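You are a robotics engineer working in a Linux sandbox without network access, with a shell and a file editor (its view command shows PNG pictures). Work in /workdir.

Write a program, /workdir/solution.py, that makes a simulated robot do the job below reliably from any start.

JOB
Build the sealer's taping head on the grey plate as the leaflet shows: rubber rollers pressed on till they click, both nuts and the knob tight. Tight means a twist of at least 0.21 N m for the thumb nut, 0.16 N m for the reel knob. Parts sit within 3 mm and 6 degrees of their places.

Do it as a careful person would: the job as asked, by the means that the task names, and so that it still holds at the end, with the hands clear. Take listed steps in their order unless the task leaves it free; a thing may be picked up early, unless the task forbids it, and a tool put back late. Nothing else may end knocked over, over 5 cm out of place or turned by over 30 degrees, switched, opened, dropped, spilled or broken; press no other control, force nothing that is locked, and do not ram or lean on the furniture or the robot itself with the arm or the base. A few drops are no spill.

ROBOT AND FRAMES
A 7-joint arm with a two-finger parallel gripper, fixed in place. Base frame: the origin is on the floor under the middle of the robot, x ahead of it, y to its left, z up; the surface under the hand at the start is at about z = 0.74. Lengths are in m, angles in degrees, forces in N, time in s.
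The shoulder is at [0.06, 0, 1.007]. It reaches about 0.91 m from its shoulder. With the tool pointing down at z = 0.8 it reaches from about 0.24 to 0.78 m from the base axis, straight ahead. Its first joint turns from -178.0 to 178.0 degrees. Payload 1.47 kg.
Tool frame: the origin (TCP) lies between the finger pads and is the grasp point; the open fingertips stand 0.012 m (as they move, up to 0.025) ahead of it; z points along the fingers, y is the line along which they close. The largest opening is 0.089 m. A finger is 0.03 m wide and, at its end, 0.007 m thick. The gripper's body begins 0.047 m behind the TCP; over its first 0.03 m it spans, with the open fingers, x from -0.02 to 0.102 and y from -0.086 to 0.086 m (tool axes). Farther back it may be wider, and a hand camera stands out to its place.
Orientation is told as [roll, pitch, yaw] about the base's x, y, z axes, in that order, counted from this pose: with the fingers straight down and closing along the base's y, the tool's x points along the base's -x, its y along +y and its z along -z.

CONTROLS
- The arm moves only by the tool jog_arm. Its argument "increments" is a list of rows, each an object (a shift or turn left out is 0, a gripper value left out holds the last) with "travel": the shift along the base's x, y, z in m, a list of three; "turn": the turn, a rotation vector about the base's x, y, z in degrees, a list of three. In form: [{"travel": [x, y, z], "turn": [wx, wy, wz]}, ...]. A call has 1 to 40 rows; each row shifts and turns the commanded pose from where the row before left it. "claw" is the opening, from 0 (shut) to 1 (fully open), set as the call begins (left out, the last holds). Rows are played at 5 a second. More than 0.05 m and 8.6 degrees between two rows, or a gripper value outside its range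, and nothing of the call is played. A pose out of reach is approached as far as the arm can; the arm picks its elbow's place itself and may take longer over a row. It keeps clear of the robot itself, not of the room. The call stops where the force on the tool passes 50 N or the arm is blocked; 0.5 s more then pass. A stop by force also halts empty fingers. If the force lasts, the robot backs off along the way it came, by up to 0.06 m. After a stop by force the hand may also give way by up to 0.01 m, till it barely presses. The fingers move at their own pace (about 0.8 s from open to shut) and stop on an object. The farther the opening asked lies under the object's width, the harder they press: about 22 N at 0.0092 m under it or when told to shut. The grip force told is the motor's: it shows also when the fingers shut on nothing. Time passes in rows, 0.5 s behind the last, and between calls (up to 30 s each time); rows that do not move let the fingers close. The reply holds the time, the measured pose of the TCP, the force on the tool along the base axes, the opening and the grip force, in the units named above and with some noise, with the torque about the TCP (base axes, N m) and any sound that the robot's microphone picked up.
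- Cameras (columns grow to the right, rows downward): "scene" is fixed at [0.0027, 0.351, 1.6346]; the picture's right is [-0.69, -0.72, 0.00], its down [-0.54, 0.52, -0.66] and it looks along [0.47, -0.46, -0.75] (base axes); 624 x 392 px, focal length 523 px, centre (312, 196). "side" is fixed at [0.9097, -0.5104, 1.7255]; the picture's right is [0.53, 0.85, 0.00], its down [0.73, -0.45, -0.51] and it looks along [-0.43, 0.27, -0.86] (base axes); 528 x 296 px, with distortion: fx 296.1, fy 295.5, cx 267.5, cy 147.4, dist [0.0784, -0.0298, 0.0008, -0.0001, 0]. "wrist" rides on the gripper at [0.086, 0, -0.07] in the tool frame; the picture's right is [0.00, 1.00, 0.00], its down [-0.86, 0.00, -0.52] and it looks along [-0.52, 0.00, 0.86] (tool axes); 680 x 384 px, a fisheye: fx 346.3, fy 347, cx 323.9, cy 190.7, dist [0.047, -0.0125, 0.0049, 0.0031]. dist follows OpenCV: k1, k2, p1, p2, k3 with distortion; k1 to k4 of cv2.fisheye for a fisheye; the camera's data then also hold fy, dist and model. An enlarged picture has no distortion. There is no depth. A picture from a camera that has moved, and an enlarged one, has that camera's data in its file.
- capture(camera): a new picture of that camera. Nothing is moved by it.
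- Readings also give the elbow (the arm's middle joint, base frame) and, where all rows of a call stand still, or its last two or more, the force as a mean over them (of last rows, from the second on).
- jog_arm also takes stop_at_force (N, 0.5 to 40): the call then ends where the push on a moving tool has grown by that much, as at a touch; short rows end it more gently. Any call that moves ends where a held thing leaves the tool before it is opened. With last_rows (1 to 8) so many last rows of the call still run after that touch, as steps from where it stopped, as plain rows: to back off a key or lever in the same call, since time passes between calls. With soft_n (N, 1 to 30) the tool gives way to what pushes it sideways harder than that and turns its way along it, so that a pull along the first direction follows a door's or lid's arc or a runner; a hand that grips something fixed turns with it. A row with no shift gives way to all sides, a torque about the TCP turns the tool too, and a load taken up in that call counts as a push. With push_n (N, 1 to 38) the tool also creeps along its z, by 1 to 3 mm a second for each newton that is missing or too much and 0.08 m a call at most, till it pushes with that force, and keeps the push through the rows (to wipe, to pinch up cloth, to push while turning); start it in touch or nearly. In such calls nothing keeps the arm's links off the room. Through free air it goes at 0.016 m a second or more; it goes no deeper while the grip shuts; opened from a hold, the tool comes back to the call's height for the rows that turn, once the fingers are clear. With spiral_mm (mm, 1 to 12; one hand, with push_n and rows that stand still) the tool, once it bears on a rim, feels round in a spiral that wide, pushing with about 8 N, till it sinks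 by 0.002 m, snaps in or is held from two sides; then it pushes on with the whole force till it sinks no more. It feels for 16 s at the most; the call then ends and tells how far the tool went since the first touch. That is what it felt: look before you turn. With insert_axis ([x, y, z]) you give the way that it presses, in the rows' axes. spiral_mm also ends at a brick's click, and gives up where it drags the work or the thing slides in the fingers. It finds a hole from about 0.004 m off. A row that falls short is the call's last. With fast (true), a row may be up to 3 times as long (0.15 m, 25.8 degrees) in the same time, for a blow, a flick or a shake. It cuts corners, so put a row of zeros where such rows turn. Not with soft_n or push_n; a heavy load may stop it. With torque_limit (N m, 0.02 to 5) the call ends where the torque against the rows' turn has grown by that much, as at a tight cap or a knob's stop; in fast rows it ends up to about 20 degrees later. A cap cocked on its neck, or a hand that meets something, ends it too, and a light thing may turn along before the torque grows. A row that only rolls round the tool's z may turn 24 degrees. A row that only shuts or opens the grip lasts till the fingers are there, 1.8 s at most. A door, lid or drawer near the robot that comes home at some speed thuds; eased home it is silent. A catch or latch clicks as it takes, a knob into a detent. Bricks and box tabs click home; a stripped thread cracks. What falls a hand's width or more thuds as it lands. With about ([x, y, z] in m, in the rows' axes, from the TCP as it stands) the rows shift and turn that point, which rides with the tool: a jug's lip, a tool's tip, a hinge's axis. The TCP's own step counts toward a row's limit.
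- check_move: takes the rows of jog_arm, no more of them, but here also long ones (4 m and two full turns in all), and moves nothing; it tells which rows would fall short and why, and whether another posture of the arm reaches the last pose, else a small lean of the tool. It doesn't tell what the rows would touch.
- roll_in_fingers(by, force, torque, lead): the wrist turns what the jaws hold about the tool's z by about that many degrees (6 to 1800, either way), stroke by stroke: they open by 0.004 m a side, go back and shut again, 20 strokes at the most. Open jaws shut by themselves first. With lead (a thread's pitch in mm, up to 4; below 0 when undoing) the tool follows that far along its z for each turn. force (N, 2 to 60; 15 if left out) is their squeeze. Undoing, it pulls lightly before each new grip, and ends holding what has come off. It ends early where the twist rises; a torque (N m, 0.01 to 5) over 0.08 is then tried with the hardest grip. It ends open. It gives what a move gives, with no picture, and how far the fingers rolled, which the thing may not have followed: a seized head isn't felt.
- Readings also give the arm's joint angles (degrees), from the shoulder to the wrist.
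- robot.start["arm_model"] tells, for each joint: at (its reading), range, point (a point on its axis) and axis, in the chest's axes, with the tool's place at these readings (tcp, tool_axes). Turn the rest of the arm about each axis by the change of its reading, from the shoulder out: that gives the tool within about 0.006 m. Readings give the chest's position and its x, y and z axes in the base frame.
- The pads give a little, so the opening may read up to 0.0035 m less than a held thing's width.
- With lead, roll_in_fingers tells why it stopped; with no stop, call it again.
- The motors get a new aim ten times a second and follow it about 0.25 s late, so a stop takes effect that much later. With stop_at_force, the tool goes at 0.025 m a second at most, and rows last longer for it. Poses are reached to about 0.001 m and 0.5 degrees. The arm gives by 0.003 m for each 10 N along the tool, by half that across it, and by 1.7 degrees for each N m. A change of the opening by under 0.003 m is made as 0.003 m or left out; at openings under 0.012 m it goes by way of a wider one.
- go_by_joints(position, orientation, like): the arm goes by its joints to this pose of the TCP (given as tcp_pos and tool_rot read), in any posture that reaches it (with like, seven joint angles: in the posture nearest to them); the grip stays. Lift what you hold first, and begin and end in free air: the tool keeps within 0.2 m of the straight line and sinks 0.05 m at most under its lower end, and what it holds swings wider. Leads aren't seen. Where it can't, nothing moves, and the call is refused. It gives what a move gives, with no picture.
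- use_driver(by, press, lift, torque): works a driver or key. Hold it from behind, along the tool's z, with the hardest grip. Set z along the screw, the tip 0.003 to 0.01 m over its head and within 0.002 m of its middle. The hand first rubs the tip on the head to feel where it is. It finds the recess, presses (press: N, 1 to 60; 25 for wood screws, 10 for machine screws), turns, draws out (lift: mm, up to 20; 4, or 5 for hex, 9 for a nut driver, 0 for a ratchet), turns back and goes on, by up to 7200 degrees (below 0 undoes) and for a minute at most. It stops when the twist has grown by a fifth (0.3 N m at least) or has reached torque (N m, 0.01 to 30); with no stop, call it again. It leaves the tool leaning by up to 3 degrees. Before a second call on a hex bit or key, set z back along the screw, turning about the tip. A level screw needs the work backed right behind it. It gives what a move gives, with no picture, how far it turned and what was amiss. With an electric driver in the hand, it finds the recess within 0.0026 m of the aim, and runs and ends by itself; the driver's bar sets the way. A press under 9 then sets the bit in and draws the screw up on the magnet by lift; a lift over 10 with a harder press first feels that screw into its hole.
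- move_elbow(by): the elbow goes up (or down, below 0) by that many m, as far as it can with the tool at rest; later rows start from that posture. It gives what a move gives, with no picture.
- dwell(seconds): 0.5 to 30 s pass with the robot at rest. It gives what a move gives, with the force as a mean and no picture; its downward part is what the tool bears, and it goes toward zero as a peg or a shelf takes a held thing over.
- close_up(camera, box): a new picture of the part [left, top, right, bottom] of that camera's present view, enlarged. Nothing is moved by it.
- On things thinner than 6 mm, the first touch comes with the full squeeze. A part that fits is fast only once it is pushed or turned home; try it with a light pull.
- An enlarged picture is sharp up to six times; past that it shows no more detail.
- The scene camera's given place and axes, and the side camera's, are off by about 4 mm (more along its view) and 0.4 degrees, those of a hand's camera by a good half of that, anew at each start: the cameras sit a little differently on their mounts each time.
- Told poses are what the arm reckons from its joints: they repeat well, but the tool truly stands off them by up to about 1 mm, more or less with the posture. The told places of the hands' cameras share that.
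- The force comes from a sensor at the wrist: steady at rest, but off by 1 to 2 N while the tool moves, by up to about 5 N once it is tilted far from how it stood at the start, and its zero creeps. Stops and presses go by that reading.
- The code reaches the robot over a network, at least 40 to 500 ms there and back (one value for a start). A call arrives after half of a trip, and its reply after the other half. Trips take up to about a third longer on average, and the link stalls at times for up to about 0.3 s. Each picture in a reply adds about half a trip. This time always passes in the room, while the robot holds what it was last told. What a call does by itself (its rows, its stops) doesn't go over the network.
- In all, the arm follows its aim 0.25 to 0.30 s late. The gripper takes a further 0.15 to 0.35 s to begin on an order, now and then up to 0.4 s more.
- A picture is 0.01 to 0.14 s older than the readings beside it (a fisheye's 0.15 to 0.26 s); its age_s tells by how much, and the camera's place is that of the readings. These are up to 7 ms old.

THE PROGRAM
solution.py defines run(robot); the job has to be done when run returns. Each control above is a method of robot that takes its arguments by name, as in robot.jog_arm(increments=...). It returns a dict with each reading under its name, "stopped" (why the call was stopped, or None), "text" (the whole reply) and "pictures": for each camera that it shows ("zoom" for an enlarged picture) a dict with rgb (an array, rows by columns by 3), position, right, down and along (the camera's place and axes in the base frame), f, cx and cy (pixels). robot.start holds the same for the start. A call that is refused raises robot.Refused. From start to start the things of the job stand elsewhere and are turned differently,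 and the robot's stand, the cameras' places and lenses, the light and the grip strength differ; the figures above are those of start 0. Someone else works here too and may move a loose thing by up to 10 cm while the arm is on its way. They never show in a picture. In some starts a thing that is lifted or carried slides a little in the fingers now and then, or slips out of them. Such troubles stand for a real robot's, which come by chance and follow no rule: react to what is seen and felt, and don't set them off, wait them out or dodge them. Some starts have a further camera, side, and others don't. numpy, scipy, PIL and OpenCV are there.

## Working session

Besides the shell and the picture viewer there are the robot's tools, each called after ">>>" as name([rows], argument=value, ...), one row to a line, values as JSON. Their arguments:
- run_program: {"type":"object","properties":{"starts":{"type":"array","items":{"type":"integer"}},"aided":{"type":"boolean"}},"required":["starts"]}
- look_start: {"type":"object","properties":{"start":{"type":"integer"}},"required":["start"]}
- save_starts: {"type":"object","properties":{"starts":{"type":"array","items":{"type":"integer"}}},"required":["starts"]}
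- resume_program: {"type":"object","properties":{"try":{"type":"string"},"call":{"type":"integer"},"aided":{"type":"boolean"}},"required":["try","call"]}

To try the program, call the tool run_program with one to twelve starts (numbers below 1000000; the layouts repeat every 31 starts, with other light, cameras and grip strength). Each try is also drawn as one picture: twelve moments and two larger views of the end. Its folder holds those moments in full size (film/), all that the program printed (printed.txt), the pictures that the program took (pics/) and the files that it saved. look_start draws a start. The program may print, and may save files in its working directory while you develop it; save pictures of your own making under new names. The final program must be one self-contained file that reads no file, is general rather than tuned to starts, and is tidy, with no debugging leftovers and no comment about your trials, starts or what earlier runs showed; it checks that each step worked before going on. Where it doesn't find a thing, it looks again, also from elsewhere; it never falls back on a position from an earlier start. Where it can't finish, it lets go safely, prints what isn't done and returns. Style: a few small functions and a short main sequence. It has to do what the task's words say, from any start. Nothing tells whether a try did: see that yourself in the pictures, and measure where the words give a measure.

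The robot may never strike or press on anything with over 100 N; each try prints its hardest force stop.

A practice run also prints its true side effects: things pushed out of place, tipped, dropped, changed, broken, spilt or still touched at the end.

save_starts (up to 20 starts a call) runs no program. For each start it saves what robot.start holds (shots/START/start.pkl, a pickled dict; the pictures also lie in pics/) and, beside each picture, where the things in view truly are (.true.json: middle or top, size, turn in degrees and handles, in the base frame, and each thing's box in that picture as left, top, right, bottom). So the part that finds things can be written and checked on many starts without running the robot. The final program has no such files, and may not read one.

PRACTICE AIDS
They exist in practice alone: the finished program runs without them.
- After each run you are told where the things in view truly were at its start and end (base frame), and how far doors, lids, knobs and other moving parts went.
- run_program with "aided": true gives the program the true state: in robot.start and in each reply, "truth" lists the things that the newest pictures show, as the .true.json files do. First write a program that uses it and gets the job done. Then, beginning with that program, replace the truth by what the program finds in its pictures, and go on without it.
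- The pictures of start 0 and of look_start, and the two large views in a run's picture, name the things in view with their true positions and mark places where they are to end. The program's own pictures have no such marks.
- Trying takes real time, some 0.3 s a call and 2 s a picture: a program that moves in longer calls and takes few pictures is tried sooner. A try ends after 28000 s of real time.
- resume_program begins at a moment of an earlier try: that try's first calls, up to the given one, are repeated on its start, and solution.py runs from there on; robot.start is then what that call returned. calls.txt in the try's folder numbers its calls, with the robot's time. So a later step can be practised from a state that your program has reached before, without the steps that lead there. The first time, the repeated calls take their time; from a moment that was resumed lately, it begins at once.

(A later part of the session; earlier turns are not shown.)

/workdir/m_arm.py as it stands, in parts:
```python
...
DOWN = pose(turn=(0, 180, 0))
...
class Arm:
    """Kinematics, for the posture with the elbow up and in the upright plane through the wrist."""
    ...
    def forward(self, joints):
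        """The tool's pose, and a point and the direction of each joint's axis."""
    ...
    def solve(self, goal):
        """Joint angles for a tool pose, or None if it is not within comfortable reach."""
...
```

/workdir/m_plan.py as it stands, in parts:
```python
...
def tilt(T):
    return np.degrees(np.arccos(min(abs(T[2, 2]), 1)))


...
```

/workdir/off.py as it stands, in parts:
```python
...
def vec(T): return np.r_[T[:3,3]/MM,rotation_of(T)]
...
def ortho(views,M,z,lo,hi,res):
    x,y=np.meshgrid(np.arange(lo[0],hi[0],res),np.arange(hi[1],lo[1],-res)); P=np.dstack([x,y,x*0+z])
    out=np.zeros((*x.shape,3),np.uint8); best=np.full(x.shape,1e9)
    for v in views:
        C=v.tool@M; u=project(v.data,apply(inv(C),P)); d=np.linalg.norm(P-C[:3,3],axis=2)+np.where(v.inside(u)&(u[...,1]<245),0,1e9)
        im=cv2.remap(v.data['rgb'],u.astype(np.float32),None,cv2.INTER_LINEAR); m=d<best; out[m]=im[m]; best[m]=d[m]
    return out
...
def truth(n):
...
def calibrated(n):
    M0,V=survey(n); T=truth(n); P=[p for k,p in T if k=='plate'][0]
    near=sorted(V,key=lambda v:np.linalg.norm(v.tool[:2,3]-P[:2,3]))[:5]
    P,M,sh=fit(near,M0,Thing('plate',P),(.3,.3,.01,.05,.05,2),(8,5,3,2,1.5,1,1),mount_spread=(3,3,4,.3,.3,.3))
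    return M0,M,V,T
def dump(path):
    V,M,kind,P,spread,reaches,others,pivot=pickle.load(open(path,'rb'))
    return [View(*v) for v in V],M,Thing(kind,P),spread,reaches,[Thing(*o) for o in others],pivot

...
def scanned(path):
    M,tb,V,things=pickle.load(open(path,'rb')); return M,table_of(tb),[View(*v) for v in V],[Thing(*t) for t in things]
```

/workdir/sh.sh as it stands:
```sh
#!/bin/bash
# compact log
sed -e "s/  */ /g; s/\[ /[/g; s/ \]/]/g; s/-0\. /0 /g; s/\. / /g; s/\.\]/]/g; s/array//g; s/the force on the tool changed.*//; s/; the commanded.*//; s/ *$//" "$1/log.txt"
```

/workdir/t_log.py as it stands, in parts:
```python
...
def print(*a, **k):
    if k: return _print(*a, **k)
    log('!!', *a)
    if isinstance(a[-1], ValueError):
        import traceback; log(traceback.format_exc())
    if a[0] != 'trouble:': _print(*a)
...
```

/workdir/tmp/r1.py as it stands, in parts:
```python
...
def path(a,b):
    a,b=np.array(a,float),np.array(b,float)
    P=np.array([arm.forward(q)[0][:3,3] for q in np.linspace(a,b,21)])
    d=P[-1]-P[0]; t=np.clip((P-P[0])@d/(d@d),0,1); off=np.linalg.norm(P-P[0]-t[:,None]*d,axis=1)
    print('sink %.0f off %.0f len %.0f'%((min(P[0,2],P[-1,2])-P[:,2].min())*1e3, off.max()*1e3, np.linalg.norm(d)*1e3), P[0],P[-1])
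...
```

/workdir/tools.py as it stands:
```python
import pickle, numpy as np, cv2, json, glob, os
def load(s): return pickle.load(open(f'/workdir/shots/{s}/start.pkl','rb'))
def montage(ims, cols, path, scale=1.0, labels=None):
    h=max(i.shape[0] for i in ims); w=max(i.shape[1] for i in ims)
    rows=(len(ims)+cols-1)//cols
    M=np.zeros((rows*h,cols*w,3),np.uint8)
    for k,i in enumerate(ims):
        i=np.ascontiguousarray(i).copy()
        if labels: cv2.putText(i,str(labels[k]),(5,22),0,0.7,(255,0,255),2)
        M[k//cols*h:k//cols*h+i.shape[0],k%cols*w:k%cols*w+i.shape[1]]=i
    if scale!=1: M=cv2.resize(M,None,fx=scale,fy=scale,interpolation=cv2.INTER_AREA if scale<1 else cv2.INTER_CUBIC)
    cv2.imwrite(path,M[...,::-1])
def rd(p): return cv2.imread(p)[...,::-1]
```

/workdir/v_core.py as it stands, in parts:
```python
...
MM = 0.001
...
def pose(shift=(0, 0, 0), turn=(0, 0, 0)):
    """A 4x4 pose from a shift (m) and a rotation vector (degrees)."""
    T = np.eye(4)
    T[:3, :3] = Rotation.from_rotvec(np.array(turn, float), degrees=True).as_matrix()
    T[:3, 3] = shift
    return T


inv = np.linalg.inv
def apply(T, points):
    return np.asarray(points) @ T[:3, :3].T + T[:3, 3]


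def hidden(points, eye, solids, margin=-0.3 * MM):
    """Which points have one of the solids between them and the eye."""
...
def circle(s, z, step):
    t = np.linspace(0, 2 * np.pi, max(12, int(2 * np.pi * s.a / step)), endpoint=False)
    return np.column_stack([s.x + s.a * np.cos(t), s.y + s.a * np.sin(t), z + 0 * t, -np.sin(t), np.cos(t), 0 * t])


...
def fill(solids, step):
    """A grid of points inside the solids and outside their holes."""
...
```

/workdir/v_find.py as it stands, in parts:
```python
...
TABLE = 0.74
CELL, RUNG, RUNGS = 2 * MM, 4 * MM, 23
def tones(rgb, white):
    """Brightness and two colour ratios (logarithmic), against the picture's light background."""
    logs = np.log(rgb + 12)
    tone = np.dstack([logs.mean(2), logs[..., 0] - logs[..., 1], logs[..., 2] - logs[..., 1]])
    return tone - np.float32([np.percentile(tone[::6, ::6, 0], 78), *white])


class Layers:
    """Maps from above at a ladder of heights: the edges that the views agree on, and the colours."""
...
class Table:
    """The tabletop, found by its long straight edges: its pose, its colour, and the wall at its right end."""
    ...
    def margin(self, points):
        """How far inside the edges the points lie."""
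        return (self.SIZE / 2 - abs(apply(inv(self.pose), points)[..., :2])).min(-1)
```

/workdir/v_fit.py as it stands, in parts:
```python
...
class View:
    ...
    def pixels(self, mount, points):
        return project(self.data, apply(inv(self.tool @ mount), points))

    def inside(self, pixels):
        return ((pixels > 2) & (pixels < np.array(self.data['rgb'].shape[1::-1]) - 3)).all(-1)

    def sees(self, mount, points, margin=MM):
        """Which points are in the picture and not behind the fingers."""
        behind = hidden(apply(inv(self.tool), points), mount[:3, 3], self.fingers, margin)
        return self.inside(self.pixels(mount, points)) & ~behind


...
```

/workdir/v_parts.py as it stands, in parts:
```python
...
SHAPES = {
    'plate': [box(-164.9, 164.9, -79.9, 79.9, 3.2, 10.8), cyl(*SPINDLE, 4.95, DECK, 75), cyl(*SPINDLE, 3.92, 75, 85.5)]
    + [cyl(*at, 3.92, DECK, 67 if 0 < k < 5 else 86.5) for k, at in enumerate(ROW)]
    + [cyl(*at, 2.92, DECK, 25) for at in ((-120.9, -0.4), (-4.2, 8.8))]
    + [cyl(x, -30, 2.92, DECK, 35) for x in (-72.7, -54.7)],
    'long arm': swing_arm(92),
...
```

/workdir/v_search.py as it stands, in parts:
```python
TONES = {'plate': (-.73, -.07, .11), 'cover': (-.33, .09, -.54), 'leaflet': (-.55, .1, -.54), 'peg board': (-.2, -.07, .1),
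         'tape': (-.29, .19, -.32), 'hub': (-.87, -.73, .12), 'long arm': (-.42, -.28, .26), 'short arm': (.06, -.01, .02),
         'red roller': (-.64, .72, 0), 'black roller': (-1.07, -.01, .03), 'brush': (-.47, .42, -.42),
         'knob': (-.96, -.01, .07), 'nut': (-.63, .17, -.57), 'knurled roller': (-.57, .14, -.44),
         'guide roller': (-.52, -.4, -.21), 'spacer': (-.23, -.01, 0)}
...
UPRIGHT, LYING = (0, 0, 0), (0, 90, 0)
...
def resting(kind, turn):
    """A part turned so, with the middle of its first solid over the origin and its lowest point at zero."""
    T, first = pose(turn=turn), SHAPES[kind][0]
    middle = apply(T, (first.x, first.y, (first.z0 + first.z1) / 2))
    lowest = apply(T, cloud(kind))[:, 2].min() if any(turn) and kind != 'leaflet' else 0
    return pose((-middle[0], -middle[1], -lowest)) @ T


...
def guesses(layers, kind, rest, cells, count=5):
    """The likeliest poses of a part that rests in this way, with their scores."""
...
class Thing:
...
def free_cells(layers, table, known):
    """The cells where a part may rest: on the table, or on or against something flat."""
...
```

>>> run_program(starts=[125,132,138,139,140,141], aided=true)

```text
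start 125: the program ran to its end; ended at 263 s after 129 calls; force stops 2, the hardest at 50 N; side effects: head guide is still touched; picture: runs/026_start125/film.png
truly, at the start (base frame, m): taping head plate middle [0.475, 0.295, 0.784], turned -49.0 degrees; long swing arm middle [0.157, 0.563, 0.77], turned 126.0 degrees; short swing arm middle [0.123, 0.457, 0.77], turned 124.0 degrees; knurled roller middle [0.262, 0.473, 0.767], turned 148.0 degrees; guide roller middle [0.334, 0.546, 0.775], turned -81.0 degrees; spacer tube middle [0.576, 0.391, 0.769], turned 117.0 degrees; spacer tube middle [0.191, 0.421, 0.769], turned -45.0 degrees; wiping brush middle [0.271, 0.406, 0.764], turned -124.0 degrees; cover plate middle [0.399, 0.17, 0.748], turned -42.0 degrees; reel hub middle [0.763, 0.298, 0.772], turned -45.0 degrees; parcel tape roll middle [0.667, 0.054, 0.764], turned -59.0 degrees; rubber roller middle [0.455, 0.551, 0.757], turned -80.0 degrees; rubber roller middle [0.06, 0.535, 0.757], turned 9.0 degrees; thumb nut middle [0.835, -0.039, 0.747], turned 124.0 degrees; thumb nut middle [0.723, 0.166, 0.747], turned -6.0 degrees; reel knob middle [0.753, -0.027, 0.75], turned 84.0 degrees
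truly, at the end (base frame, m): taping head plate middle [0.475, 0.295, 0.784], turned -49.0 degrees; long swing arm middle [0.157, 0.563, 0.77], turned 126.0 degrees; short swing arm middle [0.123, 0.457, 0.77], turned 124.0 degrees; knurled roller middle [0.262, 0.473, 0.767], turned 148.0 degrees; guide roller middle [0.075, 0.451, 0.959], turned -53.0 degrees; spacer tube middle [0.576, 0.391, 0.769], turned 117.0 degrees; spacer tube middle [0.191, 0.421, 0.769], turned -45.0 degrees; wiping brush middle [0.271, 0.406, 0.764], turned -124.0 degrees; cover plate middle [0.399, 0.17, 0.748], turned -42.0 degrees; reel hub middle [0.763, 0.298, 0.772], turned -45.0 degrees; parcel tape roll middle [0.667, 0.054, 0.764], turned -59.0 degrees; rubber roller middle [0.455, 0.551, 0.757], turned -80.0 degrees; rubber roller middle [0.06, 0.535, 0.757], turned 9.0 degrees; thumb nut middle [0.835, -0.039, 0.747], turned 124.0 degrees; thumb nut middle [0.723, 0.166, 0.747], turned -6.0 degrees; reel knob middle [0.753, -0.027, 0.75], turned 84.0 degrees

start 132: the program ran to its end; ended at 497 s after 303 calls; force stops 0; side effects: none; picture: runs/026_start132/film.png
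truly, at the start (base frame, m): taping head plate middle [0.533, 0.352, 0.784], turned -61.0 degrees; long swing arm middle [0.291, 0.812, 0.77], turned 100.0 degrees; short swing arm middle [0.097, 0.489, 0.77], turned 98.0 degrees; knurled roller middle [0.211, 0.369, 0.767], turned -172.0 degrees; guide roller middle [0.184, 0.59, 0.767], turned -40.0 degrees; spacer tube middle [0.115, 0.398, 0.769], turned 150.0 degrees; spacer tube middle [0.372, 0.612, 0.777], turned -14.0 degrees; wiping brush middle [0.3, 0.429, 0.764], turned 70.0 degrees; cover plate middle [0.378, 0.23, 0.748], turned 153.0 degrees; reel hub middle [0.659, 0.118, 0.772], turned 144.0 degrees; parcel tape roll middle [0.868, 0.032, 0.764], turned -52.0 degrees; rubber roller middle [0.413, 0.702, 0.757], turned -100.0 degrees; rubber roller middle [0.206, 0.752, 0.757], turned -89.0 degrees; thumb nut middle [0.72, 0.211, 0.747], turned -114.0 degrees; thumb nut middle [0.525, 0.127, 0.747], turned -163.0 degrees; reel knob middle [0.549, 0.037, 0.75], turned -137.0 degrees
truly, at the end (base frame, m): taping head plate middle [0.533, 0.352, 0.784], turned -61.0 degrees; long swing arm middle [0.291, 0.812, 0.77], turned 100.0 degrees; short swing arm middle [0.082, 0.506, 0.75], turned 79.0 degrees; knurled roller middle [0.211, 0.369, 0.767], turned -172.0 degrees; guide roller middle [0.184, 0.59, 0.767], turned -40.0 degrees; spacer tube middle [0.115, 0.398, 0.769], turned 150.0 degrees; spacer tube middle [0.372, 0.612, 0.777], turned -14.0 degrees; wiping brush middle [0.743, 0.026, 0.757], turned 14.0 degrees; cover plate middle [0.111, 0.636, 0.748], turned -150.0 degrees; reel hub middle [0.68, 0.137, 0.772], turned 155.0 degrees; parcel tape roll middle [0.868, 0.032, 0.764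], turned -52.0 degrees; rubber roller middle [0.413, 0.702, 0.757], turned -100.0 degrees; rubber roller middle [0.206, 0.752, 0.757], turned -89.0 degrees; thumb nut middle [0.493, 0.227, 0.747], turned 94.0 degrees; thumb nut middle [0.218, 0.544, 0.747], turned 57.0 degrees; reel knob middle [0.571, 0.152, 0.75], turned 41.0 degrees

start 138: the program ran to its end; ended at 651 s after 361 calls; force stops 0; side effects: none; picture: runs/026_start138/film.png
truly, at the start (base frame, m): taping head plate middle [0.553, 0.245, 0.784], turned -43.0 degrees; long swing arm middle [0.456, 0.646, 0.77], turned 110.0 degrees; short swing arm middle [0.218, 0.615, 0.77], turned 153.0 degrees; knurled roller middle [0.227, 0.301, 0.767], turned -19.0 degrees; guide roller middle [0.389, 0.488, 0.775], turned -68.0 degrees; spacer tube middle [0.393, 0.223, 0.769], turned 46.0 degrees; spacer tube middle [0.27, 0.361, 0.769], turned -68.0 degrees; wiping brush middle [0.123, 0.356, 0.764], turned -84.0 degrees; cover plate middle [0.444, 0.089, 0.748], turned -34.0 degrees; reel hub middle [0.75, 0.07, 0.772], turned -151.0 degrees; parcel tape roll middle [0.677, -0.128, 0.764], turned 46.0 degrees; rubber roller middle [0.157, 0.421, 0.757], turned 3.0 degrees; rubber roller middle [0.332, 0.244, 0.757], turned 59.0 degrees; thumb nut middle [0.535, -0.064, 0.747], turned -160.0 degrees; thumb nut middle [0.832, 0.18, 0.747], turned -113.0 degrees; reel knob middle [0.844, -0.018, 0.75], turned -159.0 degrees
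truly, at the end (base frame, m): taping head plate middle [0.553, 0.245, 0.784], turned -43.0 degrees; long swing arm middle [0.456, 0.646, 0.77], turned 110.0 degrees; short swing arm middle [0.362, 0.363, 0.752], turned 131.0 degrees; knurled roller middle [0.227, 0.301, 0.767], turned -19.0 degrees; guide roller middle [0.389, 0.488, 0.775], turned -68.0 degrees; spacer tube middle [0.393, 0.223, 0.769], turned 46.0 degrees; spacer tube middle [0.27, 0.361, 0.769], turned -68.0 degrees; wiping brush middle [0.592, 0.017, 0.757], turned 16.0 degrees; cover plate middle [0.439, 0.143, 0.748], turned -30.0 degrees; reel hub middle [0.228, 0.619, 0.772], turned -91.0 degrees; parcel tape roll middle [0.651, -0.059, 0.764], turned 62.0 degrees; rubber roller middle [0.157, 0.421, 0.757], turned 3.0 degrees; rubber roller middle [0.332, 0.244, 0.757], turned 59.0 degrees; thumb nut middle [0.203, 0.508, 0.747], turned -159.0 degrees; thumb nut middle [0.832, 0.18, 0.747], turned -113.0 degrees; reel knob middle [0.844, -0.018, 0.75], turned -159.0 degrees

start 139: the program ran to its end; ended at 500 s after 244 calls; force stops 0; side effects: none; picture: runs/026_start139/film.png
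truly, at the start (base frame, m): taping head plate middle [0.539, 0.161, 0.784], turned 133.0 degrees; long swing arm middle [0.261, 0.602, 0.77], turned 134.0 degrees; short swing arm middle [0.293, 0.272, 0.77], turned 147.0 degrees; knurled roller middle [0.554, 0.331, 0.767], turned 53.0 degrees; guide roller middle [0.17, 0.446, 0.767], turned -179.0 degrees; spacer tube middle [0.454, 0.522, 0.748], turned -46.0 degrees; spacer tube middle [0.632, 0.263, 0.769], turned 41.0 degrees; wiping brush middle [0.231, 0.391, 0.764], turned -122.0 degrees; cover plate middle [0.712, 0.266, 0.748], turned -40.0 degrees; reel hub middle [0.797, -0.002, 0.772], turned -62.0 degrees; parcel tape roll middle [0.926, -0.096, 0.764], turned 71.0 degrees; rubber roller middle [0.369, 0.462, 0.765], turned 175.0 degrees; rubber roller middle [0.385, 0.091, 0.757], turned 168.0 degrees; thumb nut middle [0.619, -0.117, 0.747], turned 122.0 degrees; thumb nut middle [0.858, 0.18, 0.747], turned 55.0 degrees; reel knob middle [0.7, -0.085, 0.75], turned 173.0 degrees
truly, at the end (base frame, m): taping head plate middle [0.539, 0.161, 0.784], turned 133.0 degrees; long swing arm middle [0.673, -0.037, 0.77], turned 73.0 degrees; short swing arm middle [0.327, 0.35, 0.75], turned 145.0 degrees; knurled roller middle [0.554, 0.331, 0.767], turned 53.0 degrees; guide roller middle [0.17, 0.446, 0.767], turned -179.0 degrees; spacer tube middle [0.454, 0.522, 0.748], turned -46.0 degrees; spacer tube middle [0.632, 0.263, 0.769], turned 41.0 degrees; wiping brush middle [0.272, 0.388, 0.757], turned -121.0 degrees; cover plate middle [0.713, 0.266, 0.748], turned -43.0 degrees; reel hub middle [0.797, -0.002, 0.772], turned -62.0 degrees; parcel tape roll middle [0.926, -0.096, 0.764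], turned 71.0 degrees; rubber roller middle [0.369, 0.462, 0.765], turned 175.0 degrees; rubber roller middle [0.385, 0.091, 0.757], turned 168.0 degrees; thumb nut middle [0.205, 0.494, 0.747], turned 111.0 degrees; thumb nut middle [0.858, 0.18, 0.747], turned 55.0 degrees; reel knob middle [0.636, -0.176, 0.75], turned 145.0 degrees

start 140: the program ran to its end; ended at 502 s after 312 calls; force stops 0; side effects: head nut1 on the floor; picture: runs/026_start140/film.png
truly, at the start (base frame, m): taping head plate middle [0.56, 0.229, 0.784], turned -46.0 degrees; long swing arm middle [0.162, 0.5, 0.77], turned 137.0 degrees; short swing arm middle [0.153, 0.381, 0.77], turned -156.0 degrees; knurled roller middle [0.556, 0.402, 0.767], turned 52.0 degrees; guide roller middle [0.11, 0.421, 0.767], turned -73.0 degrees; spacer tube middle [0.507, 0.499, 0.769], turned -9.0 degrees; spacer tube middle [0.338, 0.465, 0.777], turned 137.0 degrees; wiping brush middle [0.286, 0.376, 0.764], turned -103.0 degrees; cover plate middle [0.349, 0.17, 0.748], turned -64.0 degrees; reel hub middle [0.762, 0.1, 0.772], turned -43.0 degrees; parcel tape roll middle [0.883, 0.003, 0.764], turned 10.0 degrees; rubber roller middle [0.212, 0.543, 0.757], turned -169.0 degrees; rubber roller middle [0.413, 0.419, 0.765], turned 110.0 degrees; thumb nut middle [0.614, -0.1, 0.747], turned -24.0 degrees; thumb nut middle [0.725, 0.307, 0.747], turned -137.0 degrees; reel knob middle [0.777, -0.188, 0.75], turned 159.0 degrees
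truly, at the end (base frame, m): taping head plate middle [0.56, 0.229, 0.784], turned -46.0 degrees; long swing arm middle [0.722, -0.105, 0.77], turned -5.0 degrees; short swing arm middle [0.64, 0.041, 0.754], turned 174.0 degrees; knurled roller middle [0.556, 0.402, 0.767], turned 52.0 degrees; guide roller middle [0.11, 0.421, 0.767], turned -73.0 degrees; spacer tube middle [0.507, 0.499, 0.769], turned -9.0 degrees; spacer tube middle [0.338, 0.465, 0.777], turned 137.0 degrees; wiping brush middle [0.218, 0.431, 0.764], turned -113.0 degrees; cover plate middle [0.452, 0.125, 0.748], turned 148.0 degrees; reel hub middle [0.762, 0.1, 0.772], turned -43.0 degrees; parcel tape roll middle [0.883, 0.003, 0.764], turned 10.0 degrees; rubber roller middle [0.212, 0.543, 0.757], turned -169.0 degrees; rubber roller middle [0.413, 0.419, 0.765], turned 110.0 degrees; thumb nut middle [0.725, 0.307, 0.747], turned -137.0 degrees; reel knob middle [0.777, -0.188, 0.75], turned 159.0 degrees

start 141: the program ran to its end; ended at 777 s after 419 calls; force stops 0; side effects: none; picture: runs/026_start141/film.png
truly, at the start (base frame, m): taping head plate middle [0.493, -0.201, 0.784], turned -88.0 degrees; long swing arm middle [0.361, 0.202, 0.77], turned 144.0 degrees; short swing arm middle [0.405, 0.001, 0.77], turned 178.0 degrees; knurled roller middle [0.588, -0.003, 0.775], turned -144.0 degrees; guide roller middle [0.558, 0.297, 0.767], turned -40.0 degrees; spacer tube middle [0.32, 0.128, 0.769], turned 132.0 degrees; spacer tube middle [0.465, 0.152, 0.769], turned -136.0 degrees; wiping brush middle [0.314, 0.015, 0.764], turned 34.0 degrees; cover plate middle [0.32, -0.303, 0.748], turned 82.0 degrees; reel hub middle [0.521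, -0.493, 0.772], turned -17.0 degrees; parcel tape roll middle [0.578, -0.681, 0.764], turned 81.0 degrees; rubber roller middle [0.502, 0.281, 0.757], turned -168.0 degrees; rubber roller middle [0.338, -0.122, 0.757], turned 36.0 degrees; thumb nut middle [0.635, -0.282, 0.747], turned -2.0 degrees; thumb nut middle [0.414, -0.637, 0.747], turned 176.0 degrees; reel knob middle [0.299, -0.503, 0.75], turned 129.0 degrees
truly, at the end (base frame, m): taping head plate middle [0.493, -0.201, 0.784], turned -88.0 degrees; long swing arm middle [0.372, 0.233, 0.77], turned 119.0 degrees; short swing arm middle [0.73, 0.092, 0.75], turned -111.0 degrees; knurled roller middle [0.588, -0.003, 0.775], turned -144.0 degrees; guide roller middle [0.558, 0.297, 0.767], turned -40.0 degrees; spacer tube middle [0.32, 0.128, 0.769], turned 132.0 degrees; spacer tube middle [0.465, 0.152, 0.769], turned -136.0 degrees; wiping brush middle [0.391, -0.529, 0.764], turned 30.0 degrees; cover plate middle [0.502, -0.476, 0.748], turned 120.0 degrees; reel hub middle [0.64, 0.262, 0.772], turned 51.0 degrees; parcel tape roll middle [0.578, -0.681, 0.764], turned 81.0 degrees; rubber roller middle [0.502, 0.281, 0.757], turned -168.0 degrees; rubber roller middle [0.338, -0.122, 0.757], turned 36.0 degrees; thumb nut middle [0.404, -0.015, 0.747], turned 62.0 degrees; thumb nut middle [0.414, -0.637, 0.747], turned 176.0 degrees; reel knob middle [0.339, 0.048, 0.75], turned 36.0 degrees
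```

```bash
cd /workdir; ./sh.sh runs/026_start125 | grep -v "fit \|REFUSED" | cut -c1-190; for n in 132 138 139 140 141; do echo == $n; ./sh.sh runs/026_start$n | grep "locate\| T \|REFU\|Error" | cut -c1-150;  ./sh.sh runs/026_start$n | grep DROP | sed 's/.*DROP //; s/ yaw.*//; s/ lean /,/; s/ moved / m/; s/ tilt / t/; s/ h / /' | tr '\n' ';'; echo; done
```

```text
 33 locate plate True [(1.87, ([472 , 300.6, 749.6]), 0), (1.27, ([494.9, 275.7, 749.6]), 0)] TRUE [3.7 -3.3 -0.9] tilt 0/0
 46 table [576.2 415.2 740 0 0 45.5] [-0.6 -9.9] 11
 46 locate knob True [(1.83, ([750.3, -28.9, 752.2]), 0), (0.7, ([745.4, -43.4, 752.2]), 0)] TRUE [2.7 1.9 0.1] tilt 0/0
 46 locate nut True [(1.82, ([832.5, -40.6, 748.6]), 0), (1.14, ([260.8, 468.9, 748.6]), 0)] TRUE [2.5 1.6 -0.3] tilt 0/0
 46 /workdir/runs/026_start125
 51 loaded 0 [14.1 14.5 1 148.9 -36.7 -36.9 12.5] -> [29 -4.5 0 118.2 0 66.4 0] True [28 -4.7 1.1 118.5 0.1 66 0.1]
 54 loaded 0 [18 2.3 -6.8 167.2 -11.1 -39.7 2.9] -> [16.5 -4.5 0 118.2 0 66.4 0] True [20.2 -4.5 -3.7 118.1 -0.3 66.4 0.2]
 59 loaded 0 [62 8.4 6.3 168.4 98.5 -57 -4.1] -> [11.3 -4.5 0 118.2 0 66.4 0] True [11.9 -4.7 -0.6 118.3 -0.1 66.2 0.1]
 62 loaded 0 [-14.2 -24.3 0.5 169.5 39.7 1 111.9] -> [-20.8 -4.5 0 118.2 0 66.4 0] True [-17.7 -4.7 -2.9 118.4 -0.5 66 0.3]
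 64 go_b F [-4.6 2.9 3.5] z 239.5 w 88.7 g 0 the force on the tool passed its limit at 50 N (the readings are from after the
 64 T the force on the tool passed its limit at 50 N (the readings are from after the stop)
 68 loaded 0 [80.7 12 -0.9 152.1 -21.4 -35.3 7.5] -> [88.1 -4.5 0 118.2 0 66.4 0] True [82.9 -4.8 5 118.4 0.6 66.1 -0.5]
 68 TAKE guide roller [335.3 544.5 775.5] tilt 0/0 [63 37 0 92 0 51 3]
 78 jog_ shut F [-0.2 -0.1 0.5] z 65.8 w 18.9 g 27
 85 loaded 1 [-10.4 10.8 26 149.5 -36.5 -31 10.9] -> [29 -4.5 0 118.2 0 66.4 0] False [-10.4 10.8 26 149.5 -36.5 -31 10.9]
 86 piece [-0.5 7 19.5 141.7 -27.4 -6.7 8.2] True [-2.5 7 21.9 141.7 -25.3 -6.3 6.2]
 87 piece [9.3 3.1 13 133.8 -18.2 17.7 5.5] True [-0.7 3.3 23 133.8 -19.6 17.8 6.5]
 88 piece [19.2 -0.7 6.5 126 -9.1 42 2.7] True [0.8 -0.7 24.9 125.9 -9.1 42.1 2.7]
 89 piece [29 -4.5 0 118.2 0 66.4 0] True [26.9 -4.3 2.1 117.9 0.2 66.6 -0.2]
 94 loaded 1 [14.6 -4.7 -4.6 167.3 -14 -32.9 4.9] -> [16.5 -4.5 0 118.2 0 66.4 0] False [14.6 -4.7 -4.6 167.3 -14 -32.9 4.9]
 95 piece [15.1 -4.7 -3.4 155 -10.5 -8.1 3.7] True [15.5 -4.5 -3.8 154.9 -10.5 -8.2 3.8]
 96 piece [15.5 -4.6 -2.3 142.7 -7 16.7 2.5] True [17.2 -4.5 -4 142.7 -6.9 16.7 2.2]
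 97 piece [16 -4.6 -1.1 130.5 -3.5 41.5 1.2] True [18.2 -4.5 -3.2 130.4 -3.6 41.6 1.3]
 98 piece [16.5 -4.5 0 118.2 0 66.4 0] True [19 -4.4 -2.4 118.1 -0.2 66.3 0]
 104 jog_ F [-0.6 0.9 1.2] z 139.2 w 18.9 g 27 row 5: the arm was blocked (arm near the robot's body)
 104 T stopped in row 5: the arm was blocked (arm near the robot's body)
 113 loaded 1 [-18.4 -30 1.1 169.7 26.2 6.9 122.8] -> [-20.8 -4.5 0 118.2 0 66.4 0] True [-16.7 -4.5 -3.8 118.2 -0.6 66.3 0.8]
 115 go_b F [-0.8 -1.3 1.6] z 234.7 w 18.9 g 27 the force on the tool passed its limit at 50 N (the readings are from after the
 115 T the force on the tool passed its limit at 50 N (the readings are from after the stop)
 118 loaded 1 [69.8 7.1 9.3 152.3 -24.1 -30.4 9.3] -> [88.1 -4.5 0 118.2 0 66.4 0] False [69.8 7.1 9.3 152.3 -24.1 -30.4 9.3]
 119 piece [74.4 4.2 7 143.8 -18.1 -6.2 7] True [73.3 4.1 8.1 143.9 -17.2 -6.3 6.1]
 120 piece [79 1.3 4.7 135.2 -12 18 4.7] True [75 1.3 8.6 135.2 -12.2 18 4.9]
 121 piece [83.5 -1.6 2.3 126.7 -6 42.2 2.3] True [75.7 -1.6 10.2 126.8 -6 42 2.2]
 122 piece [88.1 -4.5 0 118.2 0 66.4 0] True [90.4 -4.7 -2.3 118.3 -0.2 66.2 0.2]
 122 END wall 270
== 132
 33 locate plate True [(1.8, ([530.9, 357.8, 749.6]), 0), (1.14, ([548.3, 328.8, 749.6]), 0)] TRUE [3.2 -3.6 -0.9] tilt 0/0
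 189 T Trouble('stopped in row 4: the held thing left the tool
nut 82,9 m58 t180;nut 83,0 m123 t180;knob 76,11 m10 t0;knob 97,11 m57 t180;brush 71,7 m52 t90;short arm 94,6 m66 t92;hub 75,7 m2 t0;cover 93,4 m1 t0;cover 110,6 m2 t0;cover 100,8 m2 t0;cover 84,2 m1 t0;
== 138
 33 locate plate True [(1.8, ([550.8, 247.3, 749.6]), 1), (1.14, ([538.1, 259.2, 749.6]), 0)] TRUE [3 0.1 -0.9] tilt 0/1
nut 79,0 m53 t180;brush 71,7 m96 t90;short arm 84,4 m42 t89;hub 89,3 m2 t0;hub 97,6 m8 t0;hub 104,6 m37 t0;hub 72,8 m5 t0;cover 96,5 m3 t0;cover 68,10 m0 t0;cover 61,9 m2 t0;cover 107,7 m1 t0;tape 71,6 m35 t0;tape 113,1 m71 t0;tape 68,12 m27 t0;tape 72,10 m98 t0;
== 139
 46 locate tape True [(2.67, ([926.3, -98.5, 764]), 0), (1.25, ([909.7, -99 , 764]), 0)] TRUE [-0.3 2.5 -0] tilt 0/0
 46 locate nut True [(1.82, ([858.8, 177.7, 748.6]), 0), (1.01, ([557.7, 328.3, 748.6]), 0)] TRUE [-0.8 2.3 -0.3] tilt 0/0
 46 locate spacer True [(1.53, ([450.5, 527.5, 749.2]), 80), (1.42, ([304.8, 270.9, 755]), 90)] TRUE [3.5 -5.5 -1.2] tilt 90/80
 206 T ValueError('matmul: Input operand 0 does not have enough dimensions (has 0, gufunc core with signature (n?,k),(k,m?)->(n?,m?) requires 1)')
nut 81,7 m36 t180;knob 87,11 m118 t180;brush 99,5 m43 t90;long arm 92,0 m26 t0;long arm 89,3 m6 t0;long arm 87,9 m5 t0;long arm 77,9 m13 t0;short arm 61,11 m59 t92;
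== 140
 46 locate peg board True [(1.39, ([344.9, 487.7, 744.3]), 0), (1.12, ([362.5, 470 , 744.3]), 0)]
 108 T Trouble('the brush is not where it was')
nut 61,11 m39 t0;nut 105,8 m318 t0;long arm 70,11 m11 t0;long arm 74,10 m10 t0;long arm 74,7 m6 t0;long arm 100,5 m25 t0;short arm 104,6 m79 t84;cover 78,10 m4 t0;cover 112,1 m1 t0;cover 91,5 m1 t0;cover 101,4 m2 t0;
== 141
 45 locate plate True [(2.03, ([493.3, -196.5, 749.6]), 0), (1.31, ([494.8, -230.3, 749.6]), 0)] TRUE [1.7 -3.1 -0.9] tilt 0/0
 58 locate cover True [(2.21, ([317.7, -303.2, 744.6]), 0), (1.86, ([315.1, -321.5, 744.6]), 0)] TRUE [2.3 0.2 -0.1] tilt 0/0
 58 locate brush True [(1.73, ([312.3, 13.6, 764.2]), 0), (0.83, ([320.7, 34.9, 764.2]), 0)] TRUE [1.1 2.2 0.1] tilt 0/0
 58 locate knurled roller True [(1.75, ([585.6, -4.1, 775.6]), 0), (0.98, ([407.6, -617.4, 767.5]), 0)] TRUE [2.4 1.1 -0.6] tilt 0/0
 58 locate spacer True [(1.72, ([463.4, 149.7, 768.9]), 0), (1.35, ([280.1, 371.2, 745.6]), 87)] TRUE [1.6 2.3 0.1] tilt 0/0
nut 107,10 m96 t7;knob 99,5 m5 t0;knob 80,8 m62 t180;brush 60,3 m7 t14;long arm 93,2 m15 t0;long arm 88,10 m9 t0;long arm 69,2 m3 t0;long arm 71,2 m19 t0;short arm 115,3 m70 t92;hub 93,12 m5 t0;hub 97,8 m7 t0;hub 73,8 m41 t0;hub 98,7 m4 t0;cover 108,9 m6 t0;cover 113,6 m1 t0;cover 103,7 m2 t0;cover 65,4 m1 t0;
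```

```bash
cd /workdir
cat > tmp/r2.py <<'E'
import sys; sys.path.insert(0,'/workdir')
from off import *
M,tb,V,T=scanned('/workdir/runs/025_start133/scan0046.pkl')
for p in ((.207,.348,.764),(.289,.173,.757)):
    print([ (i,v.pixels(M,np.array([p]))[0].round().tolist(),bool(v.sees(M,np.array([p]))[0])) for i,v in enumerate(V) if v.inside(v.pixels(M,np.array([p])))[0]])
ims=[]
for p in ((.207,.348,.764),(.289,.173,.757)):
    near=sorted(V,key=lambda v:np.linalg.norm((v.tool@M)[:3,3]-p))[:3]
    for v in near:
        im=v.data['rgb'].copy(); u=v.pixels(M,np.array([p]))[0]; cv2.circle(im,(int(u[0]),int(u[1])),35,(255,0,255),1); ims.append(im)
montage(ims,3,'tmp/a.png',.7)
E
python3 tmp/r2.py
```

```text
[(4, [151.0, 12.0], True), (5, [175.0, 67.0], True), (6, [189.0, 131.0], True), (7, [194.0, 198.0], True), (8, [189.0, 257.0], False), (9, [176.0, 307.0], False)]
[(0, [70.0, 15.0], True), (1, [91.0, 40.0], True), (2, [110.0, 77.0], True), (3, [123.0, 120.0], True), (4, [131.0, 167.0], True), (5, [133.0, 213.0], True), (6, [127.0, 253.0], True), (7, [116.0, 287.0], True), (8, [101.0, 310.0], True), (9, [83.0, 328.0], False)]
```

View /workdir/tmp/a.png

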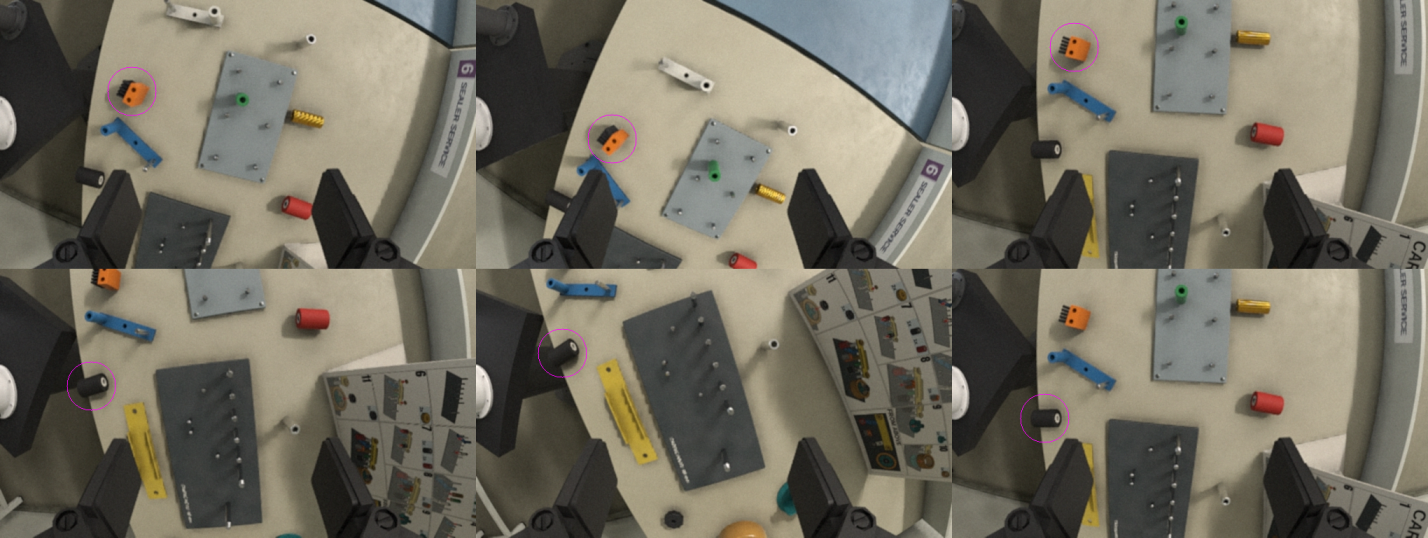

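```bash
cd /workdir; cat > tmp/r3.py <<'E'
import sys; sys.path.insert(0,'/workdir')
from off import *
M,tb,V,T=scanned('/workdir/runs/025_start133/scan0046.pkl')
print(vec(tb.pose), tb.white, tb.margin(np.array([(.207,.348,.764),(.289,.173,.757)])))
L=Layers(V,M,tb.white)
def cell(p): return tuple(np.round((np.array(p)-[*L.corner,TABLE])/[CELL,CELL,RUNG]).astype(int)[[2,0,1]])
print(L.tones[cell((.211,.353,.788))],TONES['brush'],L.tones[cell((.289,.173,.772))])
cells=free_cells(L,tb,T)
for s,P in guesses(L,'brush',resting('brush',UPRIGHT),cells): print(round(s,2),vec(P))
im=ortho(V,M,TABLE,(-.1,-.5),(1.2,1.0),.002)
C=apply(tb.pose,[(a*.35,b*.6,0) for a,b in ((-1,-1),(1,-1),(1,1),(-1,1))])
cv2.polylines(im,[np.int32(np.c_[(C[:,0]+.1)/.002,(1-C[:,1])/.002])],True,(255,0,255),1)
cv2.imwrite('tmp/a.png',im[...,::-1])
print([ (k,vec(P)) for k,P in truth(9) if k in('brush','roller')])
E
python3 tmp/r3.py; grep -h " table " runs/02[56]*/log.txt | sed 's/  */ /g'
```

```text
[611.1  307.99 740.     0.     0.    45.5 ] [ 0.05 -0.14] [0.1  0.03]
[-0.45  0.53 -0.76] (-0.47, 0.42, -0.42) [-1.14 -0.02  0.1 ]
0.69 [226.11 358.5  740.     0.     0.   -58.56]
0.54 [210.11 350.5  740.     0.     0.   100.48]
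0.52 [208.11 368.5  740.     0.     0.   106.76]
0.4 [222.11 374.5  740.     0.     0.   150.72]
0.36 [218.11 334.5  740.     0.     0.   -83.68]
[('brush', array([213.  , 351.88, 740.  ,   0.  ,   0.  , -61.  ])), ('roller', array([ 555.58,  505.73,  757.  ,  102.8 ,   39.46, -102.8 ])), ('roller', array([268.03, 158.95, 757.  , -28.97,  86.58,  28.97]))]
 58 table [ 600. -208. 740. 0. 0. 0.] [ 4.8 -10.1] 15
 58 table [647.8 -21.7 740. 0. 0. -0.5] [ 3.6 -12.3] 15
 58 table [ 600. -212. 740. 0. 0. 0.] [ 0.8 -11.2] 15
 58 table [ 596. -212. 740. 0. 0. 0.] [ 6.3 -13.5] 15
 46 table [610.9 379. 740. 0. 0. 45. ] [ 1.4 -6.4] 11
 58 table [ 542.1 -216.7 740. 0. 0. -0.5] [ 2.9 -12.4] 15
 46 table [542.6 380.9 740. 0. 0. 45.5] [ 8.4 -19.7] 11
 46 table [611.1 308. 740. 0. 0. 45.5] [ 4.7 -14.5] 11
 58 table [ 548. -320. 740. 0. 0. 0.] [ 4.1 -15.2] 15
 58 table [ 600. -260. 740. 0. 0. 0.] [ 3.5 -11.7] 15
 58 table [ 544. -108. 740. 0. 0. 0.] [ 2.6 -9.4] 15
 46 table [576.2 415.2 740. 0. 0. 45.5] [-0.6 -9.9] 11
 46 table [576.2 415.2 740. 0. 0. 45.5] [ 2.7 -13.1] 11
 46 table [613.8 302.6 740. 0. 0. 45. ] [ 3.2 -9.9] 11
 46 table [650.5 271.5 740. 0. 0. 45. ] [ 3.3 -12.9] 11
 46 table [613.8 308.3 740. 0. 0. 45. ] [ -1.9 -11.6] 11
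 108 table [613.8 308.3 740. 0. 0. 45. ] [ -1.9 -11.6] 5
 58 table [ 596. -208. 740. 0. 0. 0.] [ 0.7 -9. ] 15
```

View /workdir/tmp/a.png

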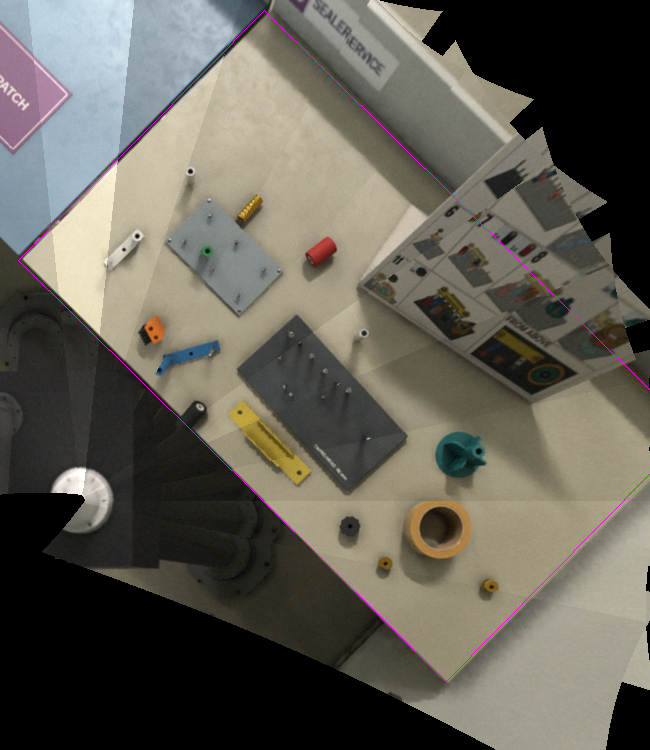

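```bash
cd /workdir; ls shots | tr '\n' ' '; cat > tmp/sets.py <<'E'
import sys; sys.path.insert(0,'/workdir')
from off import *
import re
def scans():
    out=[]
    for d in sorted(glob.glob('/workdir/runs/02[5-9]_*')+glob.glob('/workdir/runs/03*')):
        f=sorted(glob.glob(d+'/scan0*.pkl'))
        if f and int(f[0][-8:-4])<70: out.append((int(d.split('start')[1]),f[0]))
    return out+[(n,None) for n in (63,65,68,70,71,73,77,81)]
def get(n,f):
    if f: M,tb,V,T=scanned(f)
    else:
        _,M,V,_=calibrated(n); tb=Table(Layers(V,M,rungs=1)); T=[Thing(k,P) for k,P in truth(n) if k=='plate']
    return M,tb,V,T
E
cat > tmp/r4.py <<'E'
from sets import *
from multiprocessing import Pool
def work(a):
    n,f=a; M,tb,V,T=get(n,f); L=Layers(V,M,tb.white); out=[]
    for k,P in truth(n):
        kk='red roller' if k=='roller' else k
        eye=apply(inv(P),P[:3,3]+(0,0,1)); S=SHAPES[kk]
        F=fill(S[:1]+[s for s in S if s.kind=='hole'],CELL); F=apply(P,F[~hidden(F+1.5*MM*P[2,:3],eye,S,.2*MM)])
        i,j,r=np.round((F-[*L.corner,TABLE])/[CELL,CELL,RUNG]).astype(int).T
        t=np.median(L.tones[r,i,j].astype(float),0)
        if k=='roller': k='red roller' if t[1]>.3 else 'black roller'
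        out.append((k+(' L' if tilt(P)>45 and k=='spacer' else ''),n,t))
    return out
R=sum(Pool(2).map(work,scans(),1),[]); pickle.dump(R,open('/workdir/tmp/tones.pkl','wb'))
for k in sorted({r[0] for r in R}):
    t=np.array([r[2] for r in R if r[0]==k]); print(f'{k:15s}',len(t),'med',np.median(t,0),'min',t.min(0),'max',t.max(0),TONES.get(k))
E
cd tmp; time python3 r4.py
```

```text
0 1 10 11 12 13 14 15 16 17 18 19 2 3 31 32 33 34 35 36 37 38 39 4 40 41 42 43 44 45 46 47 48 49 5 50 6 7 8 9 black roller    25 med [-1.1  -0.01  0.08] min [-1.33 -0.02  0.06] max [-0.92 -0.01  0.1 ] (-1.07, -0.01, 0.03)
brush           25 med [-0.34  0.47 -0.49] min [-0.55  0.38 -0.64] max [-0.12  0.5  -0.32] (-0.47, 0.42, -0.42)
cover           25 med [-0.23  0.09 -0.54] min [-0.39  0.08 -0.68] max [-0.14  0.1  -0.47] (-0.33, 0.09, -0.54)
guide roller    25 med [-0.47 -0.5  -0.24] min [-0.53 -0.59 -0.28] max [-0.3  -0.38 -0.2 ] (-0.52, -0.4, -0.21)
hub             25 med [-0.54 -0.68  0.12] min [-0.68 -0.71  0.1 ] max [-0.37 -0.61  0.12] (-0.87, -0.73, 0.12)
knob            25 med [-1.02 -0.02  0.09] min [-1.09 -0.03  0.08] max [-0.78 -0.01  0.12] (-0.96, -0.01, 0.07)
knurled roller  25 med [-0.54  0.13 -0.42] min [-0.65  0.07 -0.59] max [-0.09  0.18 -0.3 ] (-0.57, 0.14, -0.44)
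long arm        25 med [-0.43 -0.35  0.32] min [-0.54 -0.46  0.24] max [-0.28 -0.2   0.37] (-0.42, -0.28, 0.26)
nut             50 med [-0.63  0.18 -0.64] min [-0.86  0.14 -0.76] max [-0.38  0.19 -0.44] (-0.63, 0.17, -0.57)
plate           25 med [-0.73 -0.07  0.11] min [-0.8  -0.07  0.11] max [-0.66 -0.06  0.13] (-0.73, -0.07, 0.11)
red roller      25 med [-0.62  0.87  0.01] min [-0.72  0.79 -0.01] max [-0.49  0.92  0.03] (-0.64, 0.72, 0)
short arm       25 med [ 0.06 -0.01  0.05] min [-0.02 -0.02  0.04] max [ 0.23 -0.01  0.07] (0.06, -0.01, 0.02)
spacer          47 med [-0.14 -0.01  0.03] min [-0.38 -0.05  0.01] max [-0.02 -0.    0.1 ] (-0.23, -0.01, 0)
spacer L        3 med [-0.16 -0.02  0.06] min [-0.2  -0.02  0.05] max [ 0.05 -0.02  0.1 ] None
tape            25 med [-0.26  0.2  -0.37] min [-0.42  0.19 -0.41] max [-0.23  0.22 -0.34] (-0.29, 0.19, -0.32)
real	2m12.094s
user	4m13.224s
sys	0m4.180s
```

```bash
cd /workdir; cat > tmp/r5.py <<'E'
import sys; sys.path.insert(0,'/workdir')
from off import *
arm=Arm(load(1))
for q in ([68,41,0,166,78,-57,32],[62,8.4,6.3,168.4,98.5,-57,-4],[13,33,0,160,-6,-63,-2],[14.6,-4.7,-4.6,167.3,-14,-32.9,4.9],[-29,12,0,170,-15,-36,151],[-18.4,-30,1.1,169.7,26.2,6.9,122.8],[18,38,0,144,-24,-53,-1],[82,37,0,146,-13,-53,-1]):
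    T,p,a=arm.forward(np.array(q,float)); r=lambda x:round(float(np.hypot(*(x-arm.shoulder)[:2])),3)
    print(q,'tcp',r(T[:3,3]),round(T[2,3],3),'wrist',r(p[5]),round(p[5][2],3),'flange',r(apply(T,(0,0,-.2))))
for r in (.2,.25,.3,.35):
    print(r,[arm.solve(pose((.06+r,0,z),(0,0,180))@DOWN) for z in (.77,.9)])
R=[]
for n in range(20):
    R+= [(round(float(np.hypot(P[0,3]-.06,P[1,3])),3),k,n) for k,P in truth(n)]
print(sorted(R)[:8], sorted(R)[-8:])
E
python3 tmp/r5.py;  ./sh.sh runs/025_start129 | awk '$1>=183 && $1<=283' | cut -c1-150
```

```text
[68, 41, 0, 166, 78, -57, 32] tcp 0.29 0.767 wrist 0.145 0.853 flange 0.194
[62, 8.4, 6.3, 168.4, 98.5, -57, -4] tcp 0.291 0.875 wrist 0.191 0.952 flange 0.194
[13, 33, 0, 160, -6, -63, -2] tcp 0.439 0.773 wrist 0.202 0.873 flange 0.286
[14.6, -4.7, -4.6, 167.3, -14, -32.9, 4.9] tcp 0.44 0.899 wrist 0.205 1.0 flange 0.288
[-29, 12, 0, 170, -15, -36, 151] tcp 0.376 0.776 wrist 0.178 0.938 flange 0.265
[-18.4, -30, 1.1, 169.7, 26.2, 6.9, 122.8] tcp 0.376 0.909 wrist 0.18 1.076 flange 0.265
[18, 38, 0, 144, -24, -53, -1] tcp 0.516 0.765 wrist 0.287 0.861 flange 0.366
[82, 37, 0, 146, -13, -53, -1] tcp 0.512 0.763 wrist 0.278 0.863 flange 0.361
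0.2 [None, array([  0.04, -58.47,   0.  , 170.77,  -0.  ,  67.7 ,   0.04])]
0.25 [array([  0.04, -15.67,   0.  , 173.2 ,   0.  ,  22.48,   0.03]), array([  0.04, -42.44,   0.  , 163.78,  -0.  ,  58.67,   0.03])]
0.3 [array([  0.03,  -5.93,   0.  , 163.56,   0.01,  22.38,   0.02]), array([  0.03, -29.26,   0.  , 155.85,  -0.  ,  53.42,   0.02])]
0.35 [array([  0.03,   2.12,   0.  , 153.96,   0.01,  23.93,   0.02]), array([  0.03, -18.1 ,   0.  , 147.05,   0.  ,  51.05,   0.02])]
[(0.217, 'brush', 6), (0.239, 'knurled roller', 11), (0.245, 'roller', 13), (0.249, 'long arm', 6), (0.25, 'brush', 17), (0.258, 'short arm', 10), (0.258, 'spacer', 10), (0.262, 'roller', 9)] [(0.831, 'knob', 5), (0.84, 'tape', 3), (0.852, 'nut', 12), (0.856, 'tape', 17), (0.867, 'nut', 19), (0.871, 'tape', 15), (0.871, 'tape', 19), (0.876, 'tape', 5)]
 184 seat spacer -0.4 0.86
 184 STEP cover clock 388 wall 643 cpu 71
 184 TAKE cover [461.2 166.3 744.7] tilt 0/0 [23 15 0 137 0 28 32]
 189 fit confirm cover [-0.2 -0.5 0 0 0.1 0.1] 0.83
 192 fit confirm cover [0.4 0.7 0 0 0.2 -0] 0.93
 195 jog_ shut F [0.3 0 0] z 26.3 w 40.0 g 28
 197 go_b F [0.3 2.9 -2] z 152.7 w 5.1 g 2 the held thing left the tool thud
 197 !! trouble: the held thing left the tool
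 210 locate cover True [(2.19, ([493.7, 228.2, 744.7]), 0), (1.99, ([505.7, 216.6, 756.7]), 0)]
 210 STEP cover clock 431 wall 687 cpu 74
 225 locate cover True [(2.33, ([493.4, 228.1, 744.7]), 0), (2.01, ([505.4, 216.5, 756.6]), 0)]
 225 !! trouble: there is no room to take the cover
 226 STEP cover clock 461 wall 718 cpu 78
 241 locate cover True [(2.32, ([493.6, 228.8, 748.7]), 0), (1.93, ([505.7, 215.8, 748.7]), 0)] TRUE [0.4 0.2 -4.1] tilt 0/0
 241 !! trouble: there is no room to take the cover
 242 STEP cover clock 484 wall 739 cpu 81
 257 locate cover True [(2.29, ([494.1, 228.8, 752.6]), 0), (1.97, ([485.8, 237.5, 752.6]), 0)] TRUE [-0.1 0.3 -8.1] tilt 0/0
 257 !! trouble: there is no room to take the cover
 258 STEP cover clock 506 wall 761 cpu 85
 258 TAKE cover [494.1 228.8 752.6] tilt 0/0 [28 22 0 124 0 34 75]
 262 fit confirm cover [-0.1 0.3 0 0 0 0.2] 0.53 TRUE [0 0 -8.1] tilt 0/0
 265 fit confirm cover [0.8 0.2 0 0 0 0.1] 0.60 TRUE [-0.8 -0.2 -8.1] tilt 0/0
 268 jog_ shut F [0.2 -0.1 4.2] z 35.8 w 40.0 g 28
 272 load cover [-0.4 -0.1 7.7 -0.1 0 -0.1] 0.32 0.89
 272 fit take_aim plate [-0.4 -0.4 0 0 0 -0.1] 0.75
 277 seat cover 0.4 0.94
 277 STEP nut clock 540 wall 801 cpu 86
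 277 TAKE nut [620.6 -41.9 748.6] tilt 0/0 [-4 33 0 106 0 41 -4]
 281 fit confirm nut [-1 -0.1 0 0 0 0] 0.71
```

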